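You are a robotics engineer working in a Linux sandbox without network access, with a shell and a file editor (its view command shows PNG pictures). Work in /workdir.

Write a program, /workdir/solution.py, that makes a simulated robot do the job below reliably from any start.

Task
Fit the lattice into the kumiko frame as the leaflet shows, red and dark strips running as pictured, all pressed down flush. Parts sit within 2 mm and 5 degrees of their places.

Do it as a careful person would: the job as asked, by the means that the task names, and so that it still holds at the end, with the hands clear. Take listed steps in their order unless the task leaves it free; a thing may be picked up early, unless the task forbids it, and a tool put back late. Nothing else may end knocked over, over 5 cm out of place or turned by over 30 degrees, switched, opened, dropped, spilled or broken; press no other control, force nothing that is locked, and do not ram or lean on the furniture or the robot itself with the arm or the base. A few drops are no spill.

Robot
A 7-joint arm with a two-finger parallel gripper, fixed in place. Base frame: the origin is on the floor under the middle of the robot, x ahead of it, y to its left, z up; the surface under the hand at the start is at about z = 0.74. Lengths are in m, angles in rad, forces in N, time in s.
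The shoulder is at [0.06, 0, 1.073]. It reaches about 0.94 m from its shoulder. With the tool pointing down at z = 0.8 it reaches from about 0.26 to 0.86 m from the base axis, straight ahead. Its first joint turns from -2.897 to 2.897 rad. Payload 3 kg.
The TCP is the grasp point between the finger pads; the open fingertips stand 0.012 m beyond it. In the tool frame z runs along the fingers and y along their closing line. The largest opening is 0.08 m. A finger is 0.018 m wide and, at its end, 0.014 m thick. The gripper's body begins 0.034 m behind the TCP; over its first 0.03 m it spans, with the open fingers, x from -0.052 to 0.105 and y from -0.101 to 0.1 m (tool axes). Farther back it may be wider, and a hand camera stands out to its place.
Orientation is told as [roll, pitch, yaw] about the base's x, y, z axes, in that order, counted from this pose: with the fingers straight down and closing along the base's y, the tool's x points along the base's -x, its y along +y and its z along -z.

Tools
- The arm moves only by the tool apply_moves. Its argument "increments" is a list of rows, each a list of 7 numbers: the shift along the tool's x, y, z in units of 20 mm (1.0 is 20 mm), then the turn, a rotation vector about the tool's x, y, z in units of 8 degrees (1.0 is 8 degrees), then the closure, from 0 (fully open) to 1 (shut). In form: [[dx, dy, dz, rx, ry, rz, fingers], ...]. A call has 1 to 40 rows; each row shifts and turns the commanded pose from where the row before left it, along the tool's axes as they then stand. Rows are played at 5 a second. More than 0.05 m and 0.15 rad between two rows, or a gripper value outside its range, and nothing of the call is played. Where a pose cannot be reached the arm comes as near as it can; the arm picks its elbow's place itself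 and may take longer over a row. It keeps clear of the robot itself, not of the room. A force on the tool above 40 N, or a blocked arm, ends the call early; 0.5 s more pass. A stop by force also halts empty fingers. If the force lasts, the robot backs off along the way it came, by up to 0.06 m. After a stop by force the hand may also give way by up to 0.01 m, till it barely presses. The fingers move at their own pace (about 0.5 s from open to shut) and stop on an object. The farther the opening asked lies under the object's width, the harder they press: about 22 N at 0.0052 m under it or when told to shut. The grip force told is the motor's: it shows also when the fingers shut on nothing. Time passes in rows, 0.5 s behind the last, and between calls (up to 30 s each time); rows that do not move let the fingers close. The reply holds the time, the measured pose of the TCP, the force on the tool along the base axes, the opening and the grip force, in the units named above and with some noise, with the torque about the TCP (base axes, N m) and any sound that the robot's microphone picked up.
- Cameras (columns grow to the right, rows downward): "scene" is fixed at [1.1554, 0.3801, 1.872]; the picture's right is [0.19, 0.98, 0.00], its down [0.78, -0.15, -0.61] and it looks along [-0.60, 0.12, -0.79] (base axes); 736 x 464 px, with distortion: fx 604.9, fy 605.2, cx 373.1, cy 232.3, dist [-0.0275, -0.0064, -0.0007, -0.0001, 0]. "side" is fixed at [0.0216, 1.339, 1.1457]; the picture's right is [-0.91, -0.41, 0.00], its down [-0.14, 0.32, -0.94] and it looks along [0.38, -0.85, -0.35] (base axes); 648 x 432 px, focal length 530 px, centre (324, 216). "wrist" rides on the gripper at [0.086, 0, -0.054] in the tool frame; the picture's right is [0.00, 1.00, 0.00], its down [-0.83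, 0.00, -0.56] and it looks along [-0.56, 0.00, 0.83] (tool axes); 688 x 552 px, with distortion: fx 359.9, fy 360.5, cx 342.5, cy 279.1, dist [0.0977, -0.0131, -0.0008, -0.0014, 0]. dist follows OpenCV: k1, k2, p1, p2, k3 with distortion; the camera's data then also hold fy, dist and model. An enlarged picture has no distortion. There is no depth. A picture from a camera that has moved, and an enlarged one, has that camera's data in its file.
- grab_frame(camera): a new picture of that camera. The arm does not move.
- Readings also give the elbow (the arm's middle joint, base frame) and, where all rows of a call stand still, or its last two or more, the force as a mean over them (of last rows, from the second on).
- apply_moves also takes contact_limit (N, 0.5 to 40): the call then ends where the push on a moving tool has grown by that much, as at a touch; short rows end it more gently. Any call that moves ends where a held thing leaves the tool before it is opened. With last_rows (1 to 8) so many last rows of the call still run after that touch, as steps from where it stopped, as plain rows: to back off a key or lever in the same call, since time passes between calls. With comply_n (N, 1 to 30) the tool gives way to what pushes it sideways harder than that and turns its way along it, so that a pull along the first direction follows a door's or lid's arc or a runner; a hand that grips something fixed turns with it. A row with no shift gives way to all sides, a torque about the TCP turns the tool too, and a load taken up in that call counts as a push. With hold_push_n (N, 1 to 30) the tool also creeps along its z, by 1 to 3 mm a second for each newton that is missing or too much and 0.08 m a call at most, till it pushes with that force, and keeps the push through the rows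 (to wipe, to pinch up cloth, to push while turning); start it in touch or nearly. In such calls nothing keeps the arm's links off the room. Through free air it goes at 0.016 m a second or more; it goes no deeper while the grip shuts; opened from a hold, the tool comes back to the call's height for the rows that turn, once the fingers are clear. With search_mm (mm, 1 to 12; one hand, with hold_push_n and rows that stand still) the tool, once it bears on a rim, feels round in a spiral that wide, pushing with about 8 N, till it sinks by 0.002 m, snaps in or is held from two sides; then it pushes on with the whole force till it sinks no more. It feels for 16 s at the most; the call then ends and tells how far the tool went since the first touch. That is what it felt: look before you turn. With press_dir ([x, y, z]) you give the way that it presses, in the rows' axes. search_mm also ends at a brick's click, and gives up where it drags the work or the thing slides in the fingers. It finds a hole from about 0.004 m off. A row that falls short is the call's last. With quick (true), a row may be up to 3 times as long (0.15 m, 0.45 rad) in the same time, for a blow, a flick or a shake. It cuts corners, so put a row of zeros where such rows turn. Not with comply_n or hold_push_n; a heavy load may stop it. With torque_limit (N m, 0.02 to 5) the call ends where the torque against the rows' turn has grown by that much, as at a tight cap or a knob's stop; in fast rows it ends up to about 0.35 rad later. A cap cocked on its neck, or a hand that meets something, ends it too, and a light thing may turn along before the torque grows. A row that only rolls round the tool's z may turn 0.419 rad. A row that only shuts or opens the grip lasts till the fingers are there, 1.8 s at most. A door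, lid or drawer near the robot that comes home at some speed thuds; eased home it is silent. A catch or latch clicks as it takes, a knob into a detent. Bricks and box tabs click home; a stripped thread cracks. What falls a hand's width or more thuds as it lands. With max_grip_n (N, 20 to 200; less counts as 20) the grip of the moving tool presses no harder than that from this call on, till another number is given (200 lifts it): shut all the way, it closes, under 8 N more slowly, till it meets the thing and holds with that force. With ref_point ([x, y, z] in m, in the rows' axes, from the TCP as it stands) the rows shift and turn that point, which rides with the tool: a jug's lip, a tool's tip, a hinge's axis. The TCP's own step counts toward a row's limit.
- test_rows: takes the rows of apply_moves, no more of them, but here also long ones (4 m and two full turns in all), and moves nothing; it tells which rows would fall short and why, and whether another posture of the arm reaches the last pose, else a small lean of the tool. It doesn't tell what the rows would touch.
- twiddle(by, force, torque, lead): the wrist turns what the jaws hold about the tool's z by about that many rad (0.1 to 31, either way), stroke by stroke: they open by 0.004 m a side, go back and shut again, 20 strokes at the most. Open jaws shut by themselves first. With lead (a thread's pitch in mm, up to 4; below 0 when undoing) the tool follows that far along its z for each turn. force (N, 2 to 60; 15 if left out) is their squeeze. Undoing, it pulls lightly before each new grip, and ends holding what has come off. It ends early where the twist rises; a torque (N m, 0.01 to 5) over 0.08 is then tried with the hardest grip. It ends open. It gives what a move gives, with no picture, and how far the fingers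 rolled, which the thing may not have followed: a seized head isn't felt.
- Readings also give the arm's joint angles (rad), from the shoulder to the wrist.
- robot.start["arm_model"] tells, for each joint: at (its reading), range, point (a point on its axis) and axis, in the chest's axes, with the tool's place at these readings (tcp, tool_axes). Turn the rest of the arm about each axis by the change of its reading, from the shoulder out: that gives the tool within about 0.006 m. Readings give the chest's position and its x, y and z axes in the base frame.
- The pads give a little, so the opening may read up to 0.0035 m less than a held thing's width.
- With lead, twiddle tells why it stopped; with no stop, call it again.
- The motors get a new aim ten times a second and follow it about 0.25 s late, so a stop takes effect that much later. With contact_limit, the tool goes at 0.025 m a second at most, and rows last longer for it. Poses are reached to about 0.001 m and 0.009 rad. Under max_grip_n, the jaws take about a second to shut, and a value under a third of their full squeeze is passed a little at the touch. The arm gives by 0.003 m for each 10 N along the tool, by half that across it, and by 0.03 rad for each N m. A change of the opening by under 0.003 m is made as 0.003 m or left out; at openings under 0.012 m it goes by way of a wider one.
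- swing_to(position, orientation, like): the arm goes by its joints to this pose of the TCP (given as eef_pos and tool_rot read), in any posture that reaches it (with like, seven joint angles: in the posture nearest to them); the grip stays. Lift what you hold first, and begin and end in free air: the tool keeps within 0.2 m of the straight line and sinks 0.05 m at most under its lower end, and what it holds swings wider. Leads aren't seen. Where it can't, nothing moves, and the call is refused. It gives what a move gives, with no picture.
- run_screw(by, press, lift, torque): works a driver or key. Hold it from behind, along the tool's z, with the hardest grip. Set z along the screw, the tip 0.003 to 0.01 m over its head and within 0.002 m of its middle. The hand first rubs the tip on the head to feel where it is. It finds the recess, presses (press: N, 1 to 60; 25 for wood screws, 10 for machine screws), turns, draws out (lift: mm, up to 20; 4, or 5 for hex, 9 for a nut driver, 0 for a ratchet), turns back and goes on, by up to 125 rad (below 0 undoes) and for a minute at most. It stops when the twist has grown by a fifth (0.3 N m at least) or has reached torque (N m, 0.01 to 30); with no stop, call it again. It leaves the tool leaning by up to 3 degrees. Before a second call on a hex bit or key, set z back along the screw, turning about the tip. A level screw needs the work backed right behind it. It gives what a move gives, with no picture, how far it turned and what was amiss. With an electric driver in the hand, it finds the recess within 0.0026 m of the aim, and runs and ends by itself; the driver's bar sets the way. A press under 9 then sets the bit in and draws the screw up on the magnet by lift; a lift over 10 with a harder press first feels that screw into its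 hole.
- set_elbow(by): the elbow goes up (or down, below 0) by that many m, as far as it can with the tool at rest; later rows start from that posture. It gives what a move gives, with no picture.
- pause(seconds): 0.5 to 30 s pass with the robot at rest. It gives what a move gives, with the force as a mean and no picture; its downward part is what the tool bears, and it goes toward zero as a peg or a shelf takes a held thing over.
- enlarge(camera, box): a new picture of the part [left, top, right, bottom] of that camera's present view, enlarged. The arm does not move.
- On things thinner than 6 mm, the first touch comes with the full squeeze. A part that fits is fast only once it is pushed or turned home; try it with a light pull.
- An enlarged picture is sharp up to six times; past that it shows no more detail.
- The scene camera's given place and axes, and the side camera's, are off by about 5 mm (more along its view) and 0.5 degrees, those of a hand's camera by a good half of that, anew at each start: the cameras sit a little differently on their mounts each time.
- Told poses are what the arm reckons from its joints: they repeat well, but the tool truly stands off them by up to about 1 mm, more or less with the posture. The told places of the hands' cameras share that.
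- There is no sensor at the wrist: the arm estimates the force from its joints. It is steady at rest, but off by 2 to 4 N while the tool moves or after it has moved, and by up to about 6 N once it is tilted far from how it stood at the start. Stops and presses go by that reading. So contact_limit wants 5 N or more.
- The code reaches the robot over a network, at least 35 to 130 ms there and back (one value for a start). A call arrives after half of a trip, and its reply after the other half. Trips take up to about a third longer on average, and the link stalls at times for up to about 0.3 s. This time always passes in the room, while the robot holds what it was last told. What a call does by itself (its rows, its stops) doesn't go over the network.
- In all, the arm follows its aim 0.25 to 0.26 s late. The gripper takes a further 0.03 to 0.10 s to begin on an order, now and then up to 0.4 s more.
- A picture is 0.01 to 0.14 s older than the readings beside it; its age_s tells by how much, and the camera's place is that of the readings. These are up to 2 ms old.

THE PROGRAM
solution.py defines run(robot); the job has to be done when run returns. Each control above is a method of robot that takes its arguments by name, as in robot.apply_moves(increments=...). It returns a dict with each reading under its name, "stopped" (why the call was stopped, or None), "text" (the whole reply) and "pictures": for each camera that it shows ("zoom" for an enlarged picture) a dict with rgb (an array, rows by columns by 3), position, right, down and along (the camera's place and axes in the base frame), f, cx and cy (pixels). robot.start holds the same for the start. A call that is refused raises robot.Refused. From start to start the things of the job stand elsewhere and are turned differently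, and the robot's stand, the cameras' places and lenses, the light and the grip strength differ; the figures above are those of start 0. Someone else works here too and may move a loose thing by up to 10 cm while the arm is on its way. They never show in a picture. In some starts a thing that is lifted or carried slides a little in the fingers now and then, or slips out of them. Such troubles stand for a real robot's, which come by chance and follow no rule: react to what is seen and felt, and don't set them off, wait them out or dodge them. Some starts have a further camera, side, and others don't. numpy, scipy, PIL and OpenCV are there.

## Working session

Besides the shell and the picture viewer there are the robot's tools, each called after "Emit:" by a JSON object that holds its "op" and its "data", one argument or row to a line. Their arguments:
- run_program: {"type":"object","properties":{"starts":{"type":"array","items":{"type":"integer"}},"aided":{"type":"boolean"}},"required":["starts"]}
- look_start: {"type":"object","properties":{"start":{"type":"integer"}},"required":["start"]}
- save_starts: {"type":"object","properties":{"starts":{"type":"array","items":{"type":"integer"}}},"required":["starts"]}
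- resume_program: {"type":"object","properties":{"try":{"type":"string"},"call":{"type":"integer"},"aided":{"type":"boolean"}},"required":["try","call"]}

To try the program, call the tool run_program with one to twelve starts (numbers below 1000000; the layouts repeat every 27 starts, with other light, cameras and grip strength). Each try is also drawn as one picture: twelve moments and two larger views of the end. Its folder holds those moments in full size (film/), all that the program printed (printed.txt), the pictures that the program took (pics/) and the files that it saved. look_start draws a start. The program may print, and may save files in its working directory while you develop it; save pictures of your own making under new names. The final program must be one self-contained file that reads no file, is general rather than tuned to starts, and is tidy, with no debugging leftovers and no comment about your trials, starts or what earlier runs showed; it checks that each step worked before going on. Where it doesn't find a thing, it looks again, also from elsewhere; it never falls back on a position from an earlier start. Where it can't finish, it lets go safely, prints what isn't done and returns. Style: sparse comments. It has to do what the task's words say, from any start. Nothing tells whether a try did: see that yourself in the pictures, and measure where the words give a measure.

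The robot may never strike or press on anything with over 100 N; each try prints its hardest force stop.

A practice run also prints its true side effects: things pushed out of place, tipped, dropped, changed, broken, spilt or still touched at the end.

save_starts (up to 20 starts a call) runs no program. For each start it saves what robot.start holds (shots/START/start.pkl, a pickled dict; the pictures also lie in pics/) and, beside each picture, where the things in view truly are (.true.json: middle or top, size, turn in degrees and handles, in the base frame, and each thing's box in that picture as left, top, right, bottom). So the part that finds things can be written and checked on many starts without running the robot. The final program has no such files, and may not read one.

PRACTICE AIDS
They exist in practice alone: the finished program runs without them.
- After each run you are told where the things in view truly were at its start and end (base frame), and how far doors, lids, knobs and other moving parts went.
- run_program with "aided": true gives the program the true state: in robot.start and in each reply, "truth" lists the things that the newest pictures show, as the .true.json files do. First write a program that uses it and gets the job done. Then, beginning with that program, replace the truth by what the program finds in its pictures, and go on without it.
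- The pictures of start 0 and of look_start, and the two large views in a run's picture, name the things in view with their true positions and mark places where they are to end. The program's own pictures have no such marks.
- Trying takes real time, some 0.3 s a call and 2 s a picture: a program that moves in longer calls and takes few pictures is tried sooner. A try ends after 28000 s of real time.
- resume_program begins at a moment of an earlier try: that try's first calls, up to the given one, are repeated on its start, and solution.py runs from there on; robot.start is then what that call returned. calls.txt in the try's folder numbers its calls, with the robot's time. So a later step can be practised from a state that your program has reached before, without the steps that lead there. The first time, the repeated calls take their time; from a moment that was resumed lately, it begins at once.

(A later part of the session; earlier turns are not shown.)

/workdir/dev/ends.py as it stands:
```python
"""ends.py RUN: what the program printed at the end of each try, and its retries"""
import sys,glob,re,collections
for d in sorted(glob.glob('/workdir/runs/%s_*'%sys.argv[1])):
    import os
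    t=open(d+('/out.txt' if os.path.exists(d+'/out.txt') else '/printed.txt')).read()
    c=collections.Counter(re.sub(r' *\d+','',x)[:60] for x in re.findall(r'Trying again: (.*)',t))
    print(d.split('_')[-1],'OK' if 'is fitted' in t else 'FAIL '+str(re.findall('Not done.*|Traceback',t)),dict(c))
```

View /workdir/runs/038_start143/film.png

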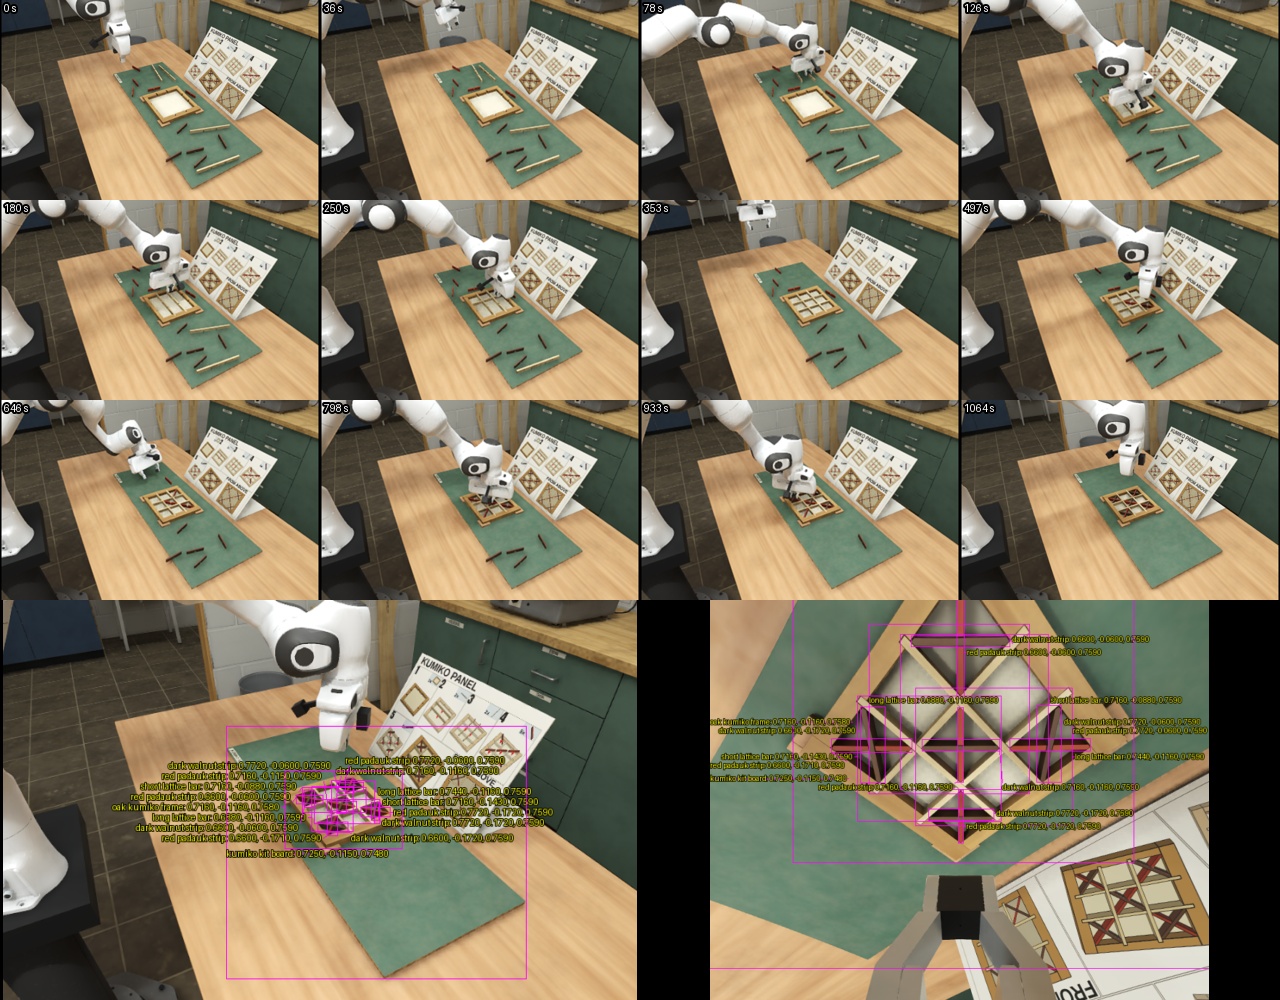

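```bash
cd /workdir; python3 dev/ends.py 038
```

```text
start135 OK {}
start137 OK {'the part did not touch the frame.': 1}
start138 OK {}
start140 OK {}
start142 OK {}
start143 OK {'stopped on the way: stopped in row: the held thing left the ': 2}
```

Emit:
{"op": "run_program", "data": {
  "starts": [146,147,149,150,152,153,154,156,158,159,160]
}}

```text
start 146: the program ran to its end; ended at 1203 s after 833 calls; force stops 0; side effects: none; picture: runs/039_start146/film.png
truly, at the start (base frame, m): long lattice bar middle [0.733, 0.308, 0.756], turned -88.0 degrees; short lattice bar middle [0.825, -0.314, 0.756], turned -119.0 degrees; long lattice bar middle [0.811, 0.191, 0.756], turned 91.0 degrees; short lattice bar middle [0.745, -0.27, 0.756], turned -89.0 degrees; red padauk strip middle [0.81, 0.02, 0.756], turned -93.0 degrees; dark walnut strip middle [0.725, -0.373, 0.756], turned 2.0 degrees; red padauk strip middle [0.852, 0.272, 0.742], turned -89.0 degrees; dark walnut strip middle [0.576, -0.313, 0.756], turned -162.0 degrees; red padauk strip middle [0.531, 0.116, 0.756], turned 101.0 degrees; dark walnut strip middle [0.579, -0.377, 0.756], turned 59.0 degrees; red padauk strip middle [0.667, 0.371, 0.756], turned -57.0 degrees; dark walnut strip middle [0.641, -0.376, 0.756], turned -56.0 degrees; red padauk strip middle [0.589, 0.125, 0.756], turned 168.0 degrees; dark walnut strip middle [0.453, -0.263, 0.747], turned -74.0 degrees
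truly, at the end (base frame, m): long lattice bar middle [0.694, -0.015, 0.759], turned -90.0 degrees; short lattice bar middle [0.666, -0.043, 0.759], turned 180.0 degrees; long lattice bar middle [0.638, -0.015, 0.759], turned -90.0 degrees; short lattice bar middle [0.666, 0.013, 0.759], turned 180.0 degrees; red padauk strip middle [0.61, 0.041, 0.759], turned -46.0 degrees; dark walnut strip middle [0.666, -0.015, 0.759], turned 45.0 degrees; red padauk strip middle [0.61, -0.071, 0.759], turned -135.0 degrees; dark walnut strip middle [0.61, 0.041, 0.759], turned -135.0 degrees; red padauk strip middle [0.722, 0.041, 0.759], turned 45.0 degrees; dark walnut strip middle [0.722, 0.041, 0.759], turned 135.0 degrees; red padauk strip middle [0.666, -0.015, 0.759], turned 135.0 degrees; dark walnut strip middle [0.722, -0.071, 0.759], turned 45.0 degrees; red padauk strip middle [0.722, -0.071, 0.759], turned 135.0 degrees; dark walnut strip middle [0.61, -0.071, 0.759], turned -45.0 degrees; oak kumiko frame middle [0.666, -0.015, 0.758], turned -90.0 degrees; kumiko kit board middle [0.675, -0.015, 0.748], turned -90.0 degrees
The lattice is fitted and pressed flush.

start 147: the program ran to its end; ended at 1121 s after 762 calls; force stops 0; side effects: none; picture: runs/039_start147/film.png
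truly, at the start (base frame, m): long lattice bar middle [0.646, 0.083, 0.756], turned 170.0 degrees; short lattice bar middle [0.278, 0.518, 0.756], turned 134.0 degrees; long lattice bar middle [0.668, 0.187, 0.756], turned 134.0 degrees; short lattice bar middle [0.282, 0.578, 0.756], turned -29.0 degrees; red padauk strip middle [0.661, 0.272, 0.756], turned 139.0 degrees; dark walnut strip middle [0.369, 0.403, 0.756], turned 98.0 degrees; red padauk strip middle [0.668, 0.305, 0.756], turned 144.0 degrees; dark walnut strip middle [0.359, 0.709, 0.756], turned 118.0 degrees; red padauk strip middle [0.853, 0.173, 0.756], turned 12.0 degrees; dark walnut strip middle [0.285, 0.68, 0.756], turned 132.0 degrees; red padauk strip middle [0.842, 0.319, 0.756], turned -83.0 degrees; dark walnut strip middle [0.492, 0.662, 0.756], turned -61.0 degrees; red padauk strip middle [0.781, 0.216, 0.756], turned -54.0 degrees; dark walnut strip middle [0.374, 0.752, 0.756], turned -50.0 degrees; kumiko leaflet middle [0.345, 0.219, 0.873], turned 134.0 degrees
truly, at the end (base frame, m): long lattice bar middle [0.525, 0.405, 0.759], turned 135.0 degrees; short lattice bar middle [0.565, 0.405, 0.759], turned -135.0 degrees; long lattice bar middle [0.565, 0.445, 0.759], turned 135.0 degrees; short lattice bar middle [0.525, 0.445, 0.759], turned -135.0 degrees; red padauk strip middle [0.466, 0.425, 0.759], turned -180.0 degrees; dark walnut strip middle [0.624, 0.425, 0.759], turned 90.0 degrees; red padauk strip middle [0.545, 0.346, 0.759], turned 90.0 degrees; dark walnut strip middle [0.545, 0.346, 0.759], turned 0.0 degrees; red padauk strip middle [0.624, 0.425, 0.759], turned 0.0 degrees; dark walnut strip middle [0.545, 0.425, 0.759], turned 90.0 degrees; red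 padauk strip middle [0.545, 0.504, 0.759], turned -90.0 degrees; dark walnut strip middle [0.545, 0.504, 0.759], turned 0.0 degrees; red padauk strip middle [0.545, 0.425, 0.759], turned -180.0 degrees; dark walnut strip middle [0.466, 0.425, 0.759], turned -90.0 degrees; oak kumiko frame middle [0.545, 0.425, 0.758], turned 135.0 degrees; kumiko kit board middle [0.538, 0.417, 0.748], turned 135.0 degrees
The lattice is fitted and pressed flush.

start 149: the program ran to its end; ended at 1107 s after 787 calls; force stops 0; side effects: none; picture: runs/039_start149/film.png
truly, at the start (base frame, m): long lattice bar middle [0.816, 0.092, 0.756], turned -87.0 degrees; short lattice bar middle [0.827, -0.422, 0.756], turned -134.0 degrees; long lattice bar middle [0.745, 0.14, 0.756], turned -92.0 degrees; short lattice bar middle [0.709, -0.477, 0.756], turned 89.0 degrees; red padauk strip middle [0.69, 0.075, 0.756], turned -86.0 degrees; dark walnut strip middle [0.607, -0.253, 0.756], turned 173.0 degrees; red padauk strip middle [0.667, 0.009, 0.756], turned -1.0 degrees; dark walnut strip middle [0.799, -0.253, 0.756], turned 14.0 degrees; red padauk strip middle [0.57, 0.064, 0.756], turned -166.0 degrees; dark walnut strip middle [0.595, -0.488, 0.756], turned -91.0 degrees; red padauk strip middle [0.598, 0.229, 0.756], turned -33.0 degrees; dark walnut strip middle [0.546, -0.376, 0.756], turned -81.0 degrees; red padauk strip middle [0.644, 0.278, 0.756], turned 177.0 degrees; dark walnut strip middle [0.633, -0.489, 0.756], turned 113.0 degrees; oak kumiko frame middle [0.665, -0.115, 0.758], turned -90.0 degrees; kumiko kit board middle [0.675, -0.115, 0.748], turned -90.0 degrees
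truly, at the end (base frame, m): long lattice bar middle [0.694, -0.116, 0.759], turned -90.0 degrees; short lattice bar middle [0.666, -0.088, 0.759], turned 180.0 degrees; long lattice bar middle [0.638, -0.115, 0.759], turned -90.0 degrees; short lattice bar middle [0.666, -0.144, 0.759], turned 0.0 degrees; red padauk strip middle [0.666, -0.116, 0.759], turned 135.0 degrees; dark walnut strip middle [0.61, -0.172, 0.759], turned 135.0 degrees; red padauk strip middle [0.61, -0.172, 0.759], turned 45.0 degrees; dark walnut strip middle [0.61, -0.06, 0.759], turned 45.0 degrees; red padauk strip middle [0.722, -0.172, 0.759], turned 135.0 degrees; dark walnut strip middle [0.666, -0.116, 0.759], turned -135.0 degrees; red padauk strip middle [0.722, -0.06, 0.759], turned -134.0 degrees; dark walnut strip middle [0.722, -0.172, 0.759], turned 45.0 degrees; red padauk strip middle [0.61, -0.06, 0.759], turned 135.0 degrees; dark walnut strip middle [0.722, -0.06, 0.759], turned 135.0 degrees; oak kumiko frame middle [0.666, -0.115, 0.758], turned -90.0 degrees; kumiko kit board middle [0.675, -0.115, 0.748], turned -90.0 degrees
The lattice is fitted and pressed flush.

start 150: the program ran to its end; ended at 1109 s after 745 calls; force stops 0; side effects: none; picture: runs/039_start150/film.png
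truly, at the start (base frame, m): long lattice bar middle [0.619, 0.173, 0.756], turned -36.0 degrees; short lattice bar middle [0.225, 0.542, 0.756], turned -61.0 degrees; long lattice bar middle [0.598, 0.258, 0.756], turned 134.0 degrees; short lattice bar middle [0.237, 0.619, 0.756], turned 136.0 degrees; red padauk strip middle [0.561, 0.386, 0.756], turned -132.0 degrees; dark walnut strip middle [0.199, 0.69, 0.756], turned 137.0 degrees; red padauk strip middle [0.615, 0.337, 0.756], turned -1.0 degrees; dark walnut strip middle [0.412, 0.751, 0.756], turned -114.0 degrees; red padauk strip middle [0.73, 0.264, 0.756], turned 117.0 degrees; dark walnut strip middle [0.357, 0.647, 0.756], turned 141.0 degrees; red padauk strip middle [0.769, 0.378, 0.756], turned 6.0 degrees; dark walnut strip middle [0.195, 0.762, 0.756], turned 19.0 degrees; red padauk strip middle [0.686, 0.465, 0.756], turned -59.0 degrees; dark walnut strip middle [0.367, 0.781, 0.756], turned -113.0 degrees; kumiko leaflet middle [0.272, 0.294, 0.873], turned 135.0 degrees
truly, at the end (base frame, m): long lattice bar middle [0.454, 0.476, 0.759], turned -45.0 degrees; short lattice bar middle [0.454, 0.516, 0.759], turned -135.0 degrees; long lattice bar middle [0.494, 0.516, 0.759], turned 135.0 degrees; short lattice bar middle [0.494, 0.476, 0.759], turned 45.0 degrees; red padauk strip middle [0.474, 0.496, 0.759], turned 0.0 degrees; dark walnut strip middle [0.395, 0.496, 0.759], turned 90.0 degrees; red padauk strip middle [0.395, 0.496, 0.759], turned 180.0 degrees; dark walnut strip middle [0.553, 0.496, 0.759], turned -90.0 degrees; red padauk strip middle [0.553, 0.496, 0.759], turned 0.0 degrees; dark walnut strip middle [0.474, 0.417, 0.759], turned 0.0 degrees; red padauk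 strip middle [0.474, 0.575, 0.759], turned 90.0 degrees; dark walnut strip middle [0.474, 0.496, 0.759], turned -90.0 degrees; red padauk strip middle [0.474, 0.417, 0.759], turned -90.0 degrees; dark walnut strip middle [0.474, 0.575, 0.759], turned 0.0 degrees; oak kumiko frame middle [0.474, 0.496, 0.758], turned 135.0 degrees; kumiko kit board middle [0.467, 0.488, 0.748], turned 135.0 degrees
The lattice is fitted and pressed flush.

start 152: the program ran to its end; ended at 1139 s after 819 calls; force stops 0; side effects: none; picture: runs/039_start152/film.png
truly, at the start (base frame, m): long lattice bar middle [0.843, 0.199, 0.756], turned 45.0 degrees; short lattice bar middle [0.787, -0.37, 0.756], turned -91.0 degrees; long lattice bar middle [0.727, 0.174, 0.756], turned 96.0 degrees; short lattice bar middle [0.745, -0.37, 0.756], turned -89.0 degrees; red padauk strip middle [0.663, 0.087, 0.756], turned -119.0 degrees; dark walnut strip middle [0.68, -0.469, 0.756], turned 100.0 degrees; red padauk strip middle [0.69, 0.185, 0.756], turned -96.0 degrees; dark walnut strip middle [0.747, -0.492, 0.756], turned -19.0 degrees; red padauk strip middle [0.545, -0.008, 0.756], turned -100.0 degrees; dark walnut strip middle [0.536, -0.332, 0.756], turned 17.0 degrees; red padauk strip middle [0.522, 0.101, 0.756], turned -73.0 degrees; dark walnut strip middle [0.609, -0.263, 0.756], turned 8.0 degrees; red padauk strip middle [0.629, 0.191, 0.756], turned 61.0 degrees; dark walnut strip middle [0.627, -0.317, 0.756], turned -17.0 degrees
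truly, at the end (base frame, m): long lattice bar middle [0.694, -0.115, 0.759], turned 90.0 degrees; short lattice bar middle [0.666, -0.143, 0.759], turned 180.0 degrees; long lattice bar middle [0.638, -0.115, 0.759], turned 90.0 degrees; short lattice bar middle [0.666, -0.087, 0.759], turned 180.0 degrees; red padauk strip middle [0.722, -0.059, 0.759], turned -135.0 degrees; dark walnut strip middle [0.666, -0.115, 0.759], turned -135.0 degrees; red padauk strip middle [0.666, -0.115, 0.759], turned 135.0 degrees; dark walnut strip middle [0.61, -0.171, 0.759], turned -45.0 degrees; red padauk strip middle [0.61, -0.171, 0.759], turned -135.0 degrees; dark walnut strip middle [0.722, -0.059, 0.759], turned -45.0 degrees; red padauk strip middle [0.61, -0.059, 0.759], turned 135.0 degrees; dark walnut strip middle [0.722, -0.171, 0.759], turned 45.0 degrees; red padauk strip middle [0.722, -0.171, 0.759], turned -45.0 degrees; dark walnut strip middle [0.61, -0.059, 0.759], turned 45.0 degrees; oak kumiko frame middle [0.666, -0.115, 0.758], turned -90.0 degrees; kumiko kit board middle [0.675, -0.115, 0.748], turned -90.0 degrees
Trying again: the part did not touch the frame.
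The lattice is fitted and pressed flush.

start 153: the program ran to its end; ended at 1252 s after 879 calls; force stops 0; side effects: none; picture: runs/039_start153/film.png
truly, at the start (base frame, m): long lattice bar middle [0.639, 0.158, 0.756], turned 136.0 degrees; short lattice bar middle [0.231, 0.704, 0.743], turned 51.0 degrees; long lattice bar middle [0.668, 0.187, 0.756], turned 134.0 degrees; short lattice bar middle [0.314, 0.437, 0.756], turned 133.0 degrees; red padauk strip middle [0.598, 0.136, 0.756], turned -55.0 degrees; dark walnut strip middle [0.233, 0.571, 0.756], turned 75.0 degrees; red padauk strip middle [0.766, 0.194, 0.756], turned 109.0 degrees; dark walnut strip middle [0.294, 0.546, 0.756], turned -163.0 degrees; red padauk strip middle [0.694, 0.377, 0.756], turned -167.0 degrees; dark walnut strip middle [0.352, 0.651, 0.756], turned 123.0 degrees; red padauk strip middle [0.841, 0.334, 0.756], turned 51.0 degrees; dark walnut strip middle [0.4, 0.744, 0.756], turned -80.0 degrees; red padauk strip middle [0.64, 0.524, 0.756], turned -62.0 degrees; dark walnut strip middle [0.424, 0.651, 0.756], turned 128.0 degrees; kumiko leaflet middle [0.358, 0.196, 0.873], turned 137.0 degrees; oak kumiko frame middle [0.544, 0.424, 0.758], turned 135.0 degrees
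truly, at the end (base frame, m): long lattice bar middle [0.525, 0.405, 0.759], turned 135.0 degrees; short lattice bar middle [0.525, 0.445, 0.759], turned -135.0 degrees; long lattice bar middle [0.565, 0.445, 0.759], turned 135.0 degrees; short lattice bar middle [0.565, 0.405, 0.759], turned 45.0 degrees; red padauk strip middle [0.545, 0.346, 0.759], turned -90.0 degrees; dark walnut strip middle [0.545, 0.346, 0.759], turned 0.0 degrees; red padauk strip middle [0.545, 0.425, 0.759], turned 0.0 degrees; dark walnut strip middle [0.466, 0.425, 0.759], turned 90.0 degrees; red padauk strip middle [0.545, 0.504, 0.759], turned -90.0 degrees; dark walnut strip middle [0.624, 0.425, 0.759], turned 90.0 degrees; red padauk strip middle [0.624, 0.425, 0.759], turned 0.0 degrees; dark walnut strip middle [0.545, 0.504, 0.759], turned 0.0 degrees; red padauk strip middle [0.466, 0.425, 0.759], turned 0.0 degrees; dark walnut strip middle [0.545, 0.425, 0.759], turned 90.0 degrees; oak kumiko frame middle [0.545, 0.425, 0.758], turned 135.0 degrees; kumiko kit board middle [0.538, 0.417, 0.748], turned 135.0 degrees
The lattice is fitted and pressed flush.

start 154: the program ran to its end; ended at 934 s after 685 calls; force stops 0; side effects: none; picture: runs/039_start154/film.png
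truly, at the start (base frame, m): long lattice bar middle [0.802, 0.037, 0.756], turned 78.0 degrees; short lattice bar middle [0.666, -0.303, 0.756], turned -16.0 degrees; long lattice bar middle [0.745, 0.14, 0.756], turned -92.0 degrees; short lattice bar middle [0.739, -0.446, 0.756], turned 74.0 degrees; red padauk strip middle [0.69, 0.075, 0.756], turned -86.0 degrees; dark walnut strip middle [0.557, -0.365, 0.756], turned 5.0 degrees; red padauk strip middle [0.666, 0.219, 0.756], turned 52.0 degrees; dark walnut strip middle [0.523, -0.427, 0.756], turned 65.0 degrees; red padauk strip middle [0.615, 0.229, 0.756], turned -101.0 degrees; dark walnut strip middle [0.533, -0.163, 0.756], turned -92.0 degrees; red padauk strip middle [0.564, 0.05, 0.756], turned -169.0 degrees; dark walnut strip middle [0.666, -0.5, 0.756], turned -43.0 degrees; red padauk strip middle [0.632, 0.148, 0.756], turned 159.0 degrees; dark walnut strip middle [0.644, -0.392, 0.756], turned 163.0 degrees
truly, at the end (base frame, m): long lattice bar middle [0.694, -0.116, 0.759], turned 90.0 degrees; short lattice bar middle [0.666, -0.088, 0.759], turned 0.0 degrees; long lattice bar middle [0.638, -0.116, 0.759], turned -90.0 degrees; short lattice bar middle [0.666, -0.144, 0.759], turned 0.0 degrees; red padauk strip middle [0.666, -0.116, 0.759], turned 135.0 degrees; dark walnut strip middle [0.666, -0.116, 0.759], turned 45.0 degrees; red padauk strip middle [0.722, -0.171, 0.759], turned -45.0 degrees; dark walnut strip middle [0.722, -0.06, 0.759], turned -45.0 degrees; red padauk strip middle [0.61, -0.172, 0.759], turned -135.0 degrees; dark walnut strip middle [0.61, -0.06, 0.759], turned -135.0 degrees; red padauk strip middle [0.61, -0.06, 0.759], turned 135.0 degrees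; dark walnut strip middle [0.61, -0.172, 0.759], turned -45.0 degrees; red padauk strip middle [0.722, -0.06, 0.759], turned -134.0 degrees; dark walnut strip middle [0.722, -0.171, 0.759], turned -135.0 degrees; oak kumiko frame middle [0.666, -0.116, 0.758], turned -90.0 degrees; kumiko kit board middle [0.675, -0.115, 0.748], turned -90.0 degrees
The lattice is fitted and pressed flush.

start 156: the program ran to its end; ended at 1098 s after 744 calls; force stops 1, the hardest at 40 N; side effects: none; picture: runs/039_start156/film.png
truly, at the start (base frame, m): long lattice bar middle [0.787, 0.19, 0.756], turned -89.0 degrees; short lattice bar middle [0.787, -0.32, 0.756], turned -91.0 degrees; long lattice bar middle [0.829, 0.247, 0.756], turned 94.0 degrees; short lattice bar middle [0.749, -0.295, 0.756], turned -81.0 degrees; red padauk strip middle [0.807, -0.026, 0.756], turned 44.0 degrees; dark walnut strip middle [0.55, -0.284, 0.756], turned -81.0 degrees; red padauk strip middle [0.673, 0.111, 0.756], turned -106.0 degrees; dark walnut strip middle [0.614, -0.223, 0.756], turned -13.0 degrees; red padauk strip middle [0.511, -0.11, 0.756], turned -12.0 degrees; dark walnut strip middle [0.828, -0.298, 0.756], turned 98.0 degrees; red padauk strip middle [0.619, 0.295, 0.756], turned 10.0 degrees; dark walnut strip middle [0.662, -0.324, 0.756], turned -91.0 degrees; red padauk strip middle [0.522, 0.048, 0.756], turned 95.0 degrees; dark walnut strip middle [0.571, -0.383, 0.756], turned -42.0 degrees; oak kumiko frame middle [0.665, -0.065, 0.758], turned -90.0 degrees; kumiko kit board middle [0.675, -0.065, 0.748], turned -90.0 degrees
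truly, at the end (base frame, m): long lattice bar middle [0.638, -0.064, 0.759], turned -90.0 degrees; short lattice bar middle [0.666, -0.037, 0.759], turned -180.0 degrees; long lattice bar middle [0.694, -0.065, 0.759], turned 90.0 degrees; short lattice bar middle [0.666, -0.092, 0.759], turned 180.0 degrees; red padauk strip middle [0.61, -0.009, 0.759], turned -45.0 degrees; dark walnut strip middle [0.722, -0.121, 0.759], turned -135.0 degrees; red padauk strip middle [0.666, -0.064, 0.759], turned 135.0 degrees; dark walnut strip middle [0.722, -0.009, 0.759], turned -45.0 degrees; red padauk strip middle [0.61, -0.121, 0.759], turned 45.0 degrees; dark walnut strip middle [0.61, -0.121, 0.759], turned -45.0 degrees; red padauk strip middle [0.722, -0.008, 0.759], turned 45.0 degrees; dark walnut strip middle [0.666, -0.064, 0.759], turned -135.0 degrees; red padauk strip middle [0.722, -0.121, 0.759], turned -45.0 degrees; dark walnut strip middle [0.61, -0.008, 0.759], turned 45.0 degrees; oak kumiko frame middle [0.666, -0.065, 0.758], turned -90.0 degrees; kumiko kit board middle [0.675, -0.065, 0.748], turned -90.0 degrees
The lattice is fitted and pressed flush.

start 158: the program ran to its end; ended at 1348 s after 947 calls; force stops 1, the hardest at 40 N; side effects: none; picture: runs/039_start158/film.png
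truly, at the start (base frame, m): long lattice bar middle [0.568, 0.228, 0.756], turned 136.0 degrees; short lattice bar middle [0.188, 0.597, 0.756], turned 23.0 degrees; long lattice bar middle [0.598, 0.258, 0.756], turned 133.0 degrees; short lattice bar middle [0.253, 0.717, 0.756], turned 132.0 degrees; red padauk strip middle [0.433, 0.358, 0.756], turned 138.0 degrees; dark walnut strip middle [0.311, 0.816, 0.756], turned 148.0 degrees; red padauk strip middle [0.542, 0.192, 0.756], turned 101.0 degrees; dark walnut strip middle [0.147, 0.693, 0.756], turned 151.0 degrees; red padauk strip middle [0.786, 0.256, 0.756], turned -8.0 degrees; dark walnut strip middle [0.365, 0.601, 0.756], turned 136.0 degrees; red padauk strip middle [0.791, 0.405, 0.742], turned -42.0 degrees; dark walnut strip middle [0.274, 0.561, 0.756], turned -41.0 degrees; red padauk strip middle [0.706, 0.47, 0.756], turned -143.0 degrees; dark walnut strip middle [0.275, 0.75, 0.756], turned 105.0 degrees; kumiko leaflet middle [0.273, 0.294, 0.873], turned 135.0 degrees
truly, at the end (base frame, m): long lattice bar middle [0.455, 0.475, 0.759], turned 135.0 degrees; short lattice bar middle [0.495, 0.475, 0.759], turned -135.0 degrees; long lattice bar middle [0.495, 0.515, 0.759], turned 135.0 degrees; short lattice bar middle [0.455, 0.515, 0.759], turned 45.0 degrees; red padauk strip middle [0.554, 0.495, 0.759], turned -180.0 degrees; dark walnut strip middle [0.475, 0.574, 0.759], turned 180.0 degrees; red padauk strip middle [0.396, 0.495, 0.759], turned 179.0 degrees; dark walnut strip middle [0.554, 0.495, 0.759], turned 90.0 degrees; red padauk strip middle [0.475, 0.495, 0.759], turned 180.0 degrees; dark walnut strip middle [0.475, 0.416, 0.759], turned 180.0 degrees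; red padauk strip middle [0.475, 0.574, 0.759], turned -90.0 degrees; dark walnut strip middle [0.396, 0.495, 0.759], turned -90.0 degrees; red padauk strip middle [0.475, 0.416, 0.759], turned -90.0 degrees; dark walnut strip middle [0.475, 0.495, 0.759], turned 90.0 degrees; oak kumiko frame middle [0.475, 0.495, 0.758], turned 135.0 degrees; kumiko kit board middle [0.467, 0.488, 0.748], turned 135.0 degrees
Trying again: no free way for the hand.
The lattice is fitted and pressed flush.

start 159: the program ran to its end; ended at 1177 s after 802 calls; force stops 2, the hardest at 40 N; side effects: none; picture: runs/039_start159/film.png
truly, at the start (base frame, m): long lattice bar middle [0.787, 0.14, 0.756], turned -89.0 degrees; short lattice bar middle [0.834, -0.437, 0.756], turned 94.0 degrees; long lattice bar middle [0.859, 0.205, 0.753], turned -108.0 degrees; short lattice bar middle [0.535, -0.113, 0.756], turned -99.0 degrees; red padauk strip middle [0.757, 0.052, 0.756], turned 94.0 degrees; dark walnut strip middle [0.733, -0.297, 0.756], turned -51.0 degrees; red padauk strip middle [0.676, 0.144, 0.756], turned 153.0 degrees; dark walnut strip middle [0.65, -0.383, 0.756], turned 158.0 degrees; red padauk strip middle [0.628, 0.198, 0.756], turned -159.0 degrees; dark walnut strip middle [0.824, -0.295, 0.756], turned -85.0 degrees; red padauk strip middle [0.538, 0.101, 0.756], turned 18.0 degrees; dark walnut strip middle [0.501, -0.377, 0.749], turned 142.0 degrees; red padauk strip middle [0.671, 0.273, 0.756], turned -75.0 degrees; dark walnut strip middle [0.567, -0.475, 0.756], turned 172.0 degrees; oak kumiko frame middle [0.665, -0.115, 0.758], turned -90.0 degrees; kumiko kit board middle [0.675, -0.115, 0.748], turned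 -90.0 degrees
truly, at the end (base frame, m): long lattice bar middle [0.638, -0.115, 0.759], turned 90.0 degrees; short lattice bar middle [0.665, -0.143, 0.759], turned 180.0 degrees; long lattice bar middle [0.694, -0.115, 0.759], turned -90.0 degrees; short lattice bar middle [0.666, -0.087, 0.759], turned 180.0 degrees; red padauk strip middle [0.722, -0.171, 0.759], turned -45.0 degrees; dark walnut strip middle [0.722, -0.059, 0.759], turned -45.0 degrees; red padauk strip middle [0.61, -0.059, 0.759], turned 135.0 degrees; dark walnut strip middle [0.666, -0.115, 0.759], turned -135.0 degrees; red padauk strip middle [0.61, -0.171, 0.759], turned -135.0 degrees; dark walnut strip middle [0.609, -0.059, 0.759], turned -135.0 degrees; red padauk strip middle [0.666, -0.115, 0.759], turned -45.0 degrees; dark walnut strip middle [0.61, -0.171, 0.759], turned 135.0 degrees; red padauk strip middle [0.722, -0.059, 0.759], turned -135.0 degrees; dark walnut strip middle [0.722, -0.171, 0.759], turned -135.0 degrees; oak kumiko frame middle [0.666, -0.115, 0.758], turned -90.0 degrees; kumiko kit board middle [0.675, -0.115, 0.748], turned -90.0 degrees
The lattice is fitted and pressed flush.

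start 160: the program ran to its end; ended at 1437 s after 1005 calls; force stops 2, the hardest at 40 N; side effects: none; picture: runs/039_start160/film.png
truly, at the start (base frame, m): long lattice bar middle [0.783, 0.106, 0.756], turned 93.0 degrees; short lattice bar middle [0.533, -0.349, 0.756], turned 66.0 degrees; long lattice bar middle [0.745, 0.14, 0.756], turned -92.0 degrees; short lattice bar middle [0.823, -0.455, 0.756], turned 18.0 degrees; red padauk strip middle [0.862, 0.156, 0.742], turned 121.0 degrees; dark walnut strip middle [0.69, -0.267, 0.756], turned 36.0 degrees; red padauk strip middle [0.669, 0.037, 0.756], turned 3.0 degrees; dark walnut strip middle [0.66, -0.5, 0.756], turned 61.0 degrees; red padauk strip middle [0.572, 0.168, 0.756], turned 91.0 degrees; dark walnut strip middle [0.768, -0.351, 0.756], turned 159.0 degrees; red padauk strip middle [0.611, 0.246, 0.756], turned -41.0 degrees; dark walnut strip middle [0.696, -0.32, 0.756], turned -177.0 degrees; red padauk strip middle [0.593, 0.075, 0.756], turned 43.0 degrees; dark walnut strip middle [0.782, -0.263, 0.756], turned -173.0 degrees
truly, at the end (base frame, m): long lattice bar middle [0.694, -0.115, 0.759], turned 90.0 degrees; short lattice bar middle [0.666, -0.087, 0.759], turned 0.0 degrees; long lattice bar middle [0.638, -0.115, 0.759], turned -90.0 degrees; short lattice bar middle [0.666, -0.143, 0.759], turned 0.0 degrees; red padauk strip middle [0.61, -0.171, 0.759], turned 45.0 degrees; dark walnut strip middle [0.722, -0.171, 0.759], turned 45.0 degrees; red padauk strip middle [0.666, -0.115, 0.759], turned -45.0 degrees; dark walnut strip middle [0.61, -0.171, 0.759], turned -45.0 degrees; red padauk strip middle [0.722, -0.059, 0.759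], turned 45.0 degrees; dark walnut strip middle [0.61, -0.059, 0.759], turned -135.0 degrees; red padauk strip middle [0.61, -0.059, 0.759], turned 135.0 degrees; dark walnut strip middle [0.722, -0.059, 0.759], turned 135.0 degrees; red padauk strip middle [0.722, -0.171, 0.759], turned -45.0 degrees; dark walnut strip middle [0.666, -0.115, 0.759], turned -135.0 degrees; oak kumiko frame middle [0.666, -0.115, 0.758], turned -90.0 degrees; kumiko kit board middle [0.676, -0.115, 0.748], turned -90.0 degrees
Trying again: the part did not touch the frame.
Trying again: no way to grip a red strip.
Trying again: no way to grip a red strip.
Trying again: the red strip has moved.
Trying again: stopped on the way: stopped in row 5: the held thing left the tool; the commanded pose is now the measured one.
The lattice is fitted and pressed flush.
```

```bash
cd /workdir; python3 dev/ends.py 039
ls runs/039_start160 runs/039_start160/film | head -40; ls runs/039_start160/pics | head; ls runs/039_start160/pics | wc -l
```

```text
start146 OK {}
start147 OK {}
start149 OK {}
start150 OK {}
start152 OK {'the part did not touch the frame.': 1}
start153 OK {}
start154 OK {}
start156 OK {}
start158 OK {'no free way for the hand.': 1}
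start159 OK {}
start160 OK {'the part did not touch the frame.': 1, 'no way to grip a red strip.': 2, 'the red strip has moved.': 1, 'stopped on the way: stopped in row: the held thing left the ': 1}
runs/039_start160:
calls.txt
film
film.png
pics
printed.txt
solution.py

runs/039_start160/film:
00_0s.png
01_39s.png
02_100s.png
03_148s.png
04_231s.png
05_322s.png
06_498s.png
07_684s.png
08_860s.png
09_1006s.png
10_1240s.png
11_1437s.png
000_scene.json
000_scene.png
000_side.json
000_side.png
000_wrist.json
000_wrist.png
003_scene.json
003_scene.png
006_wrist.json
006_wrist.png
416
```

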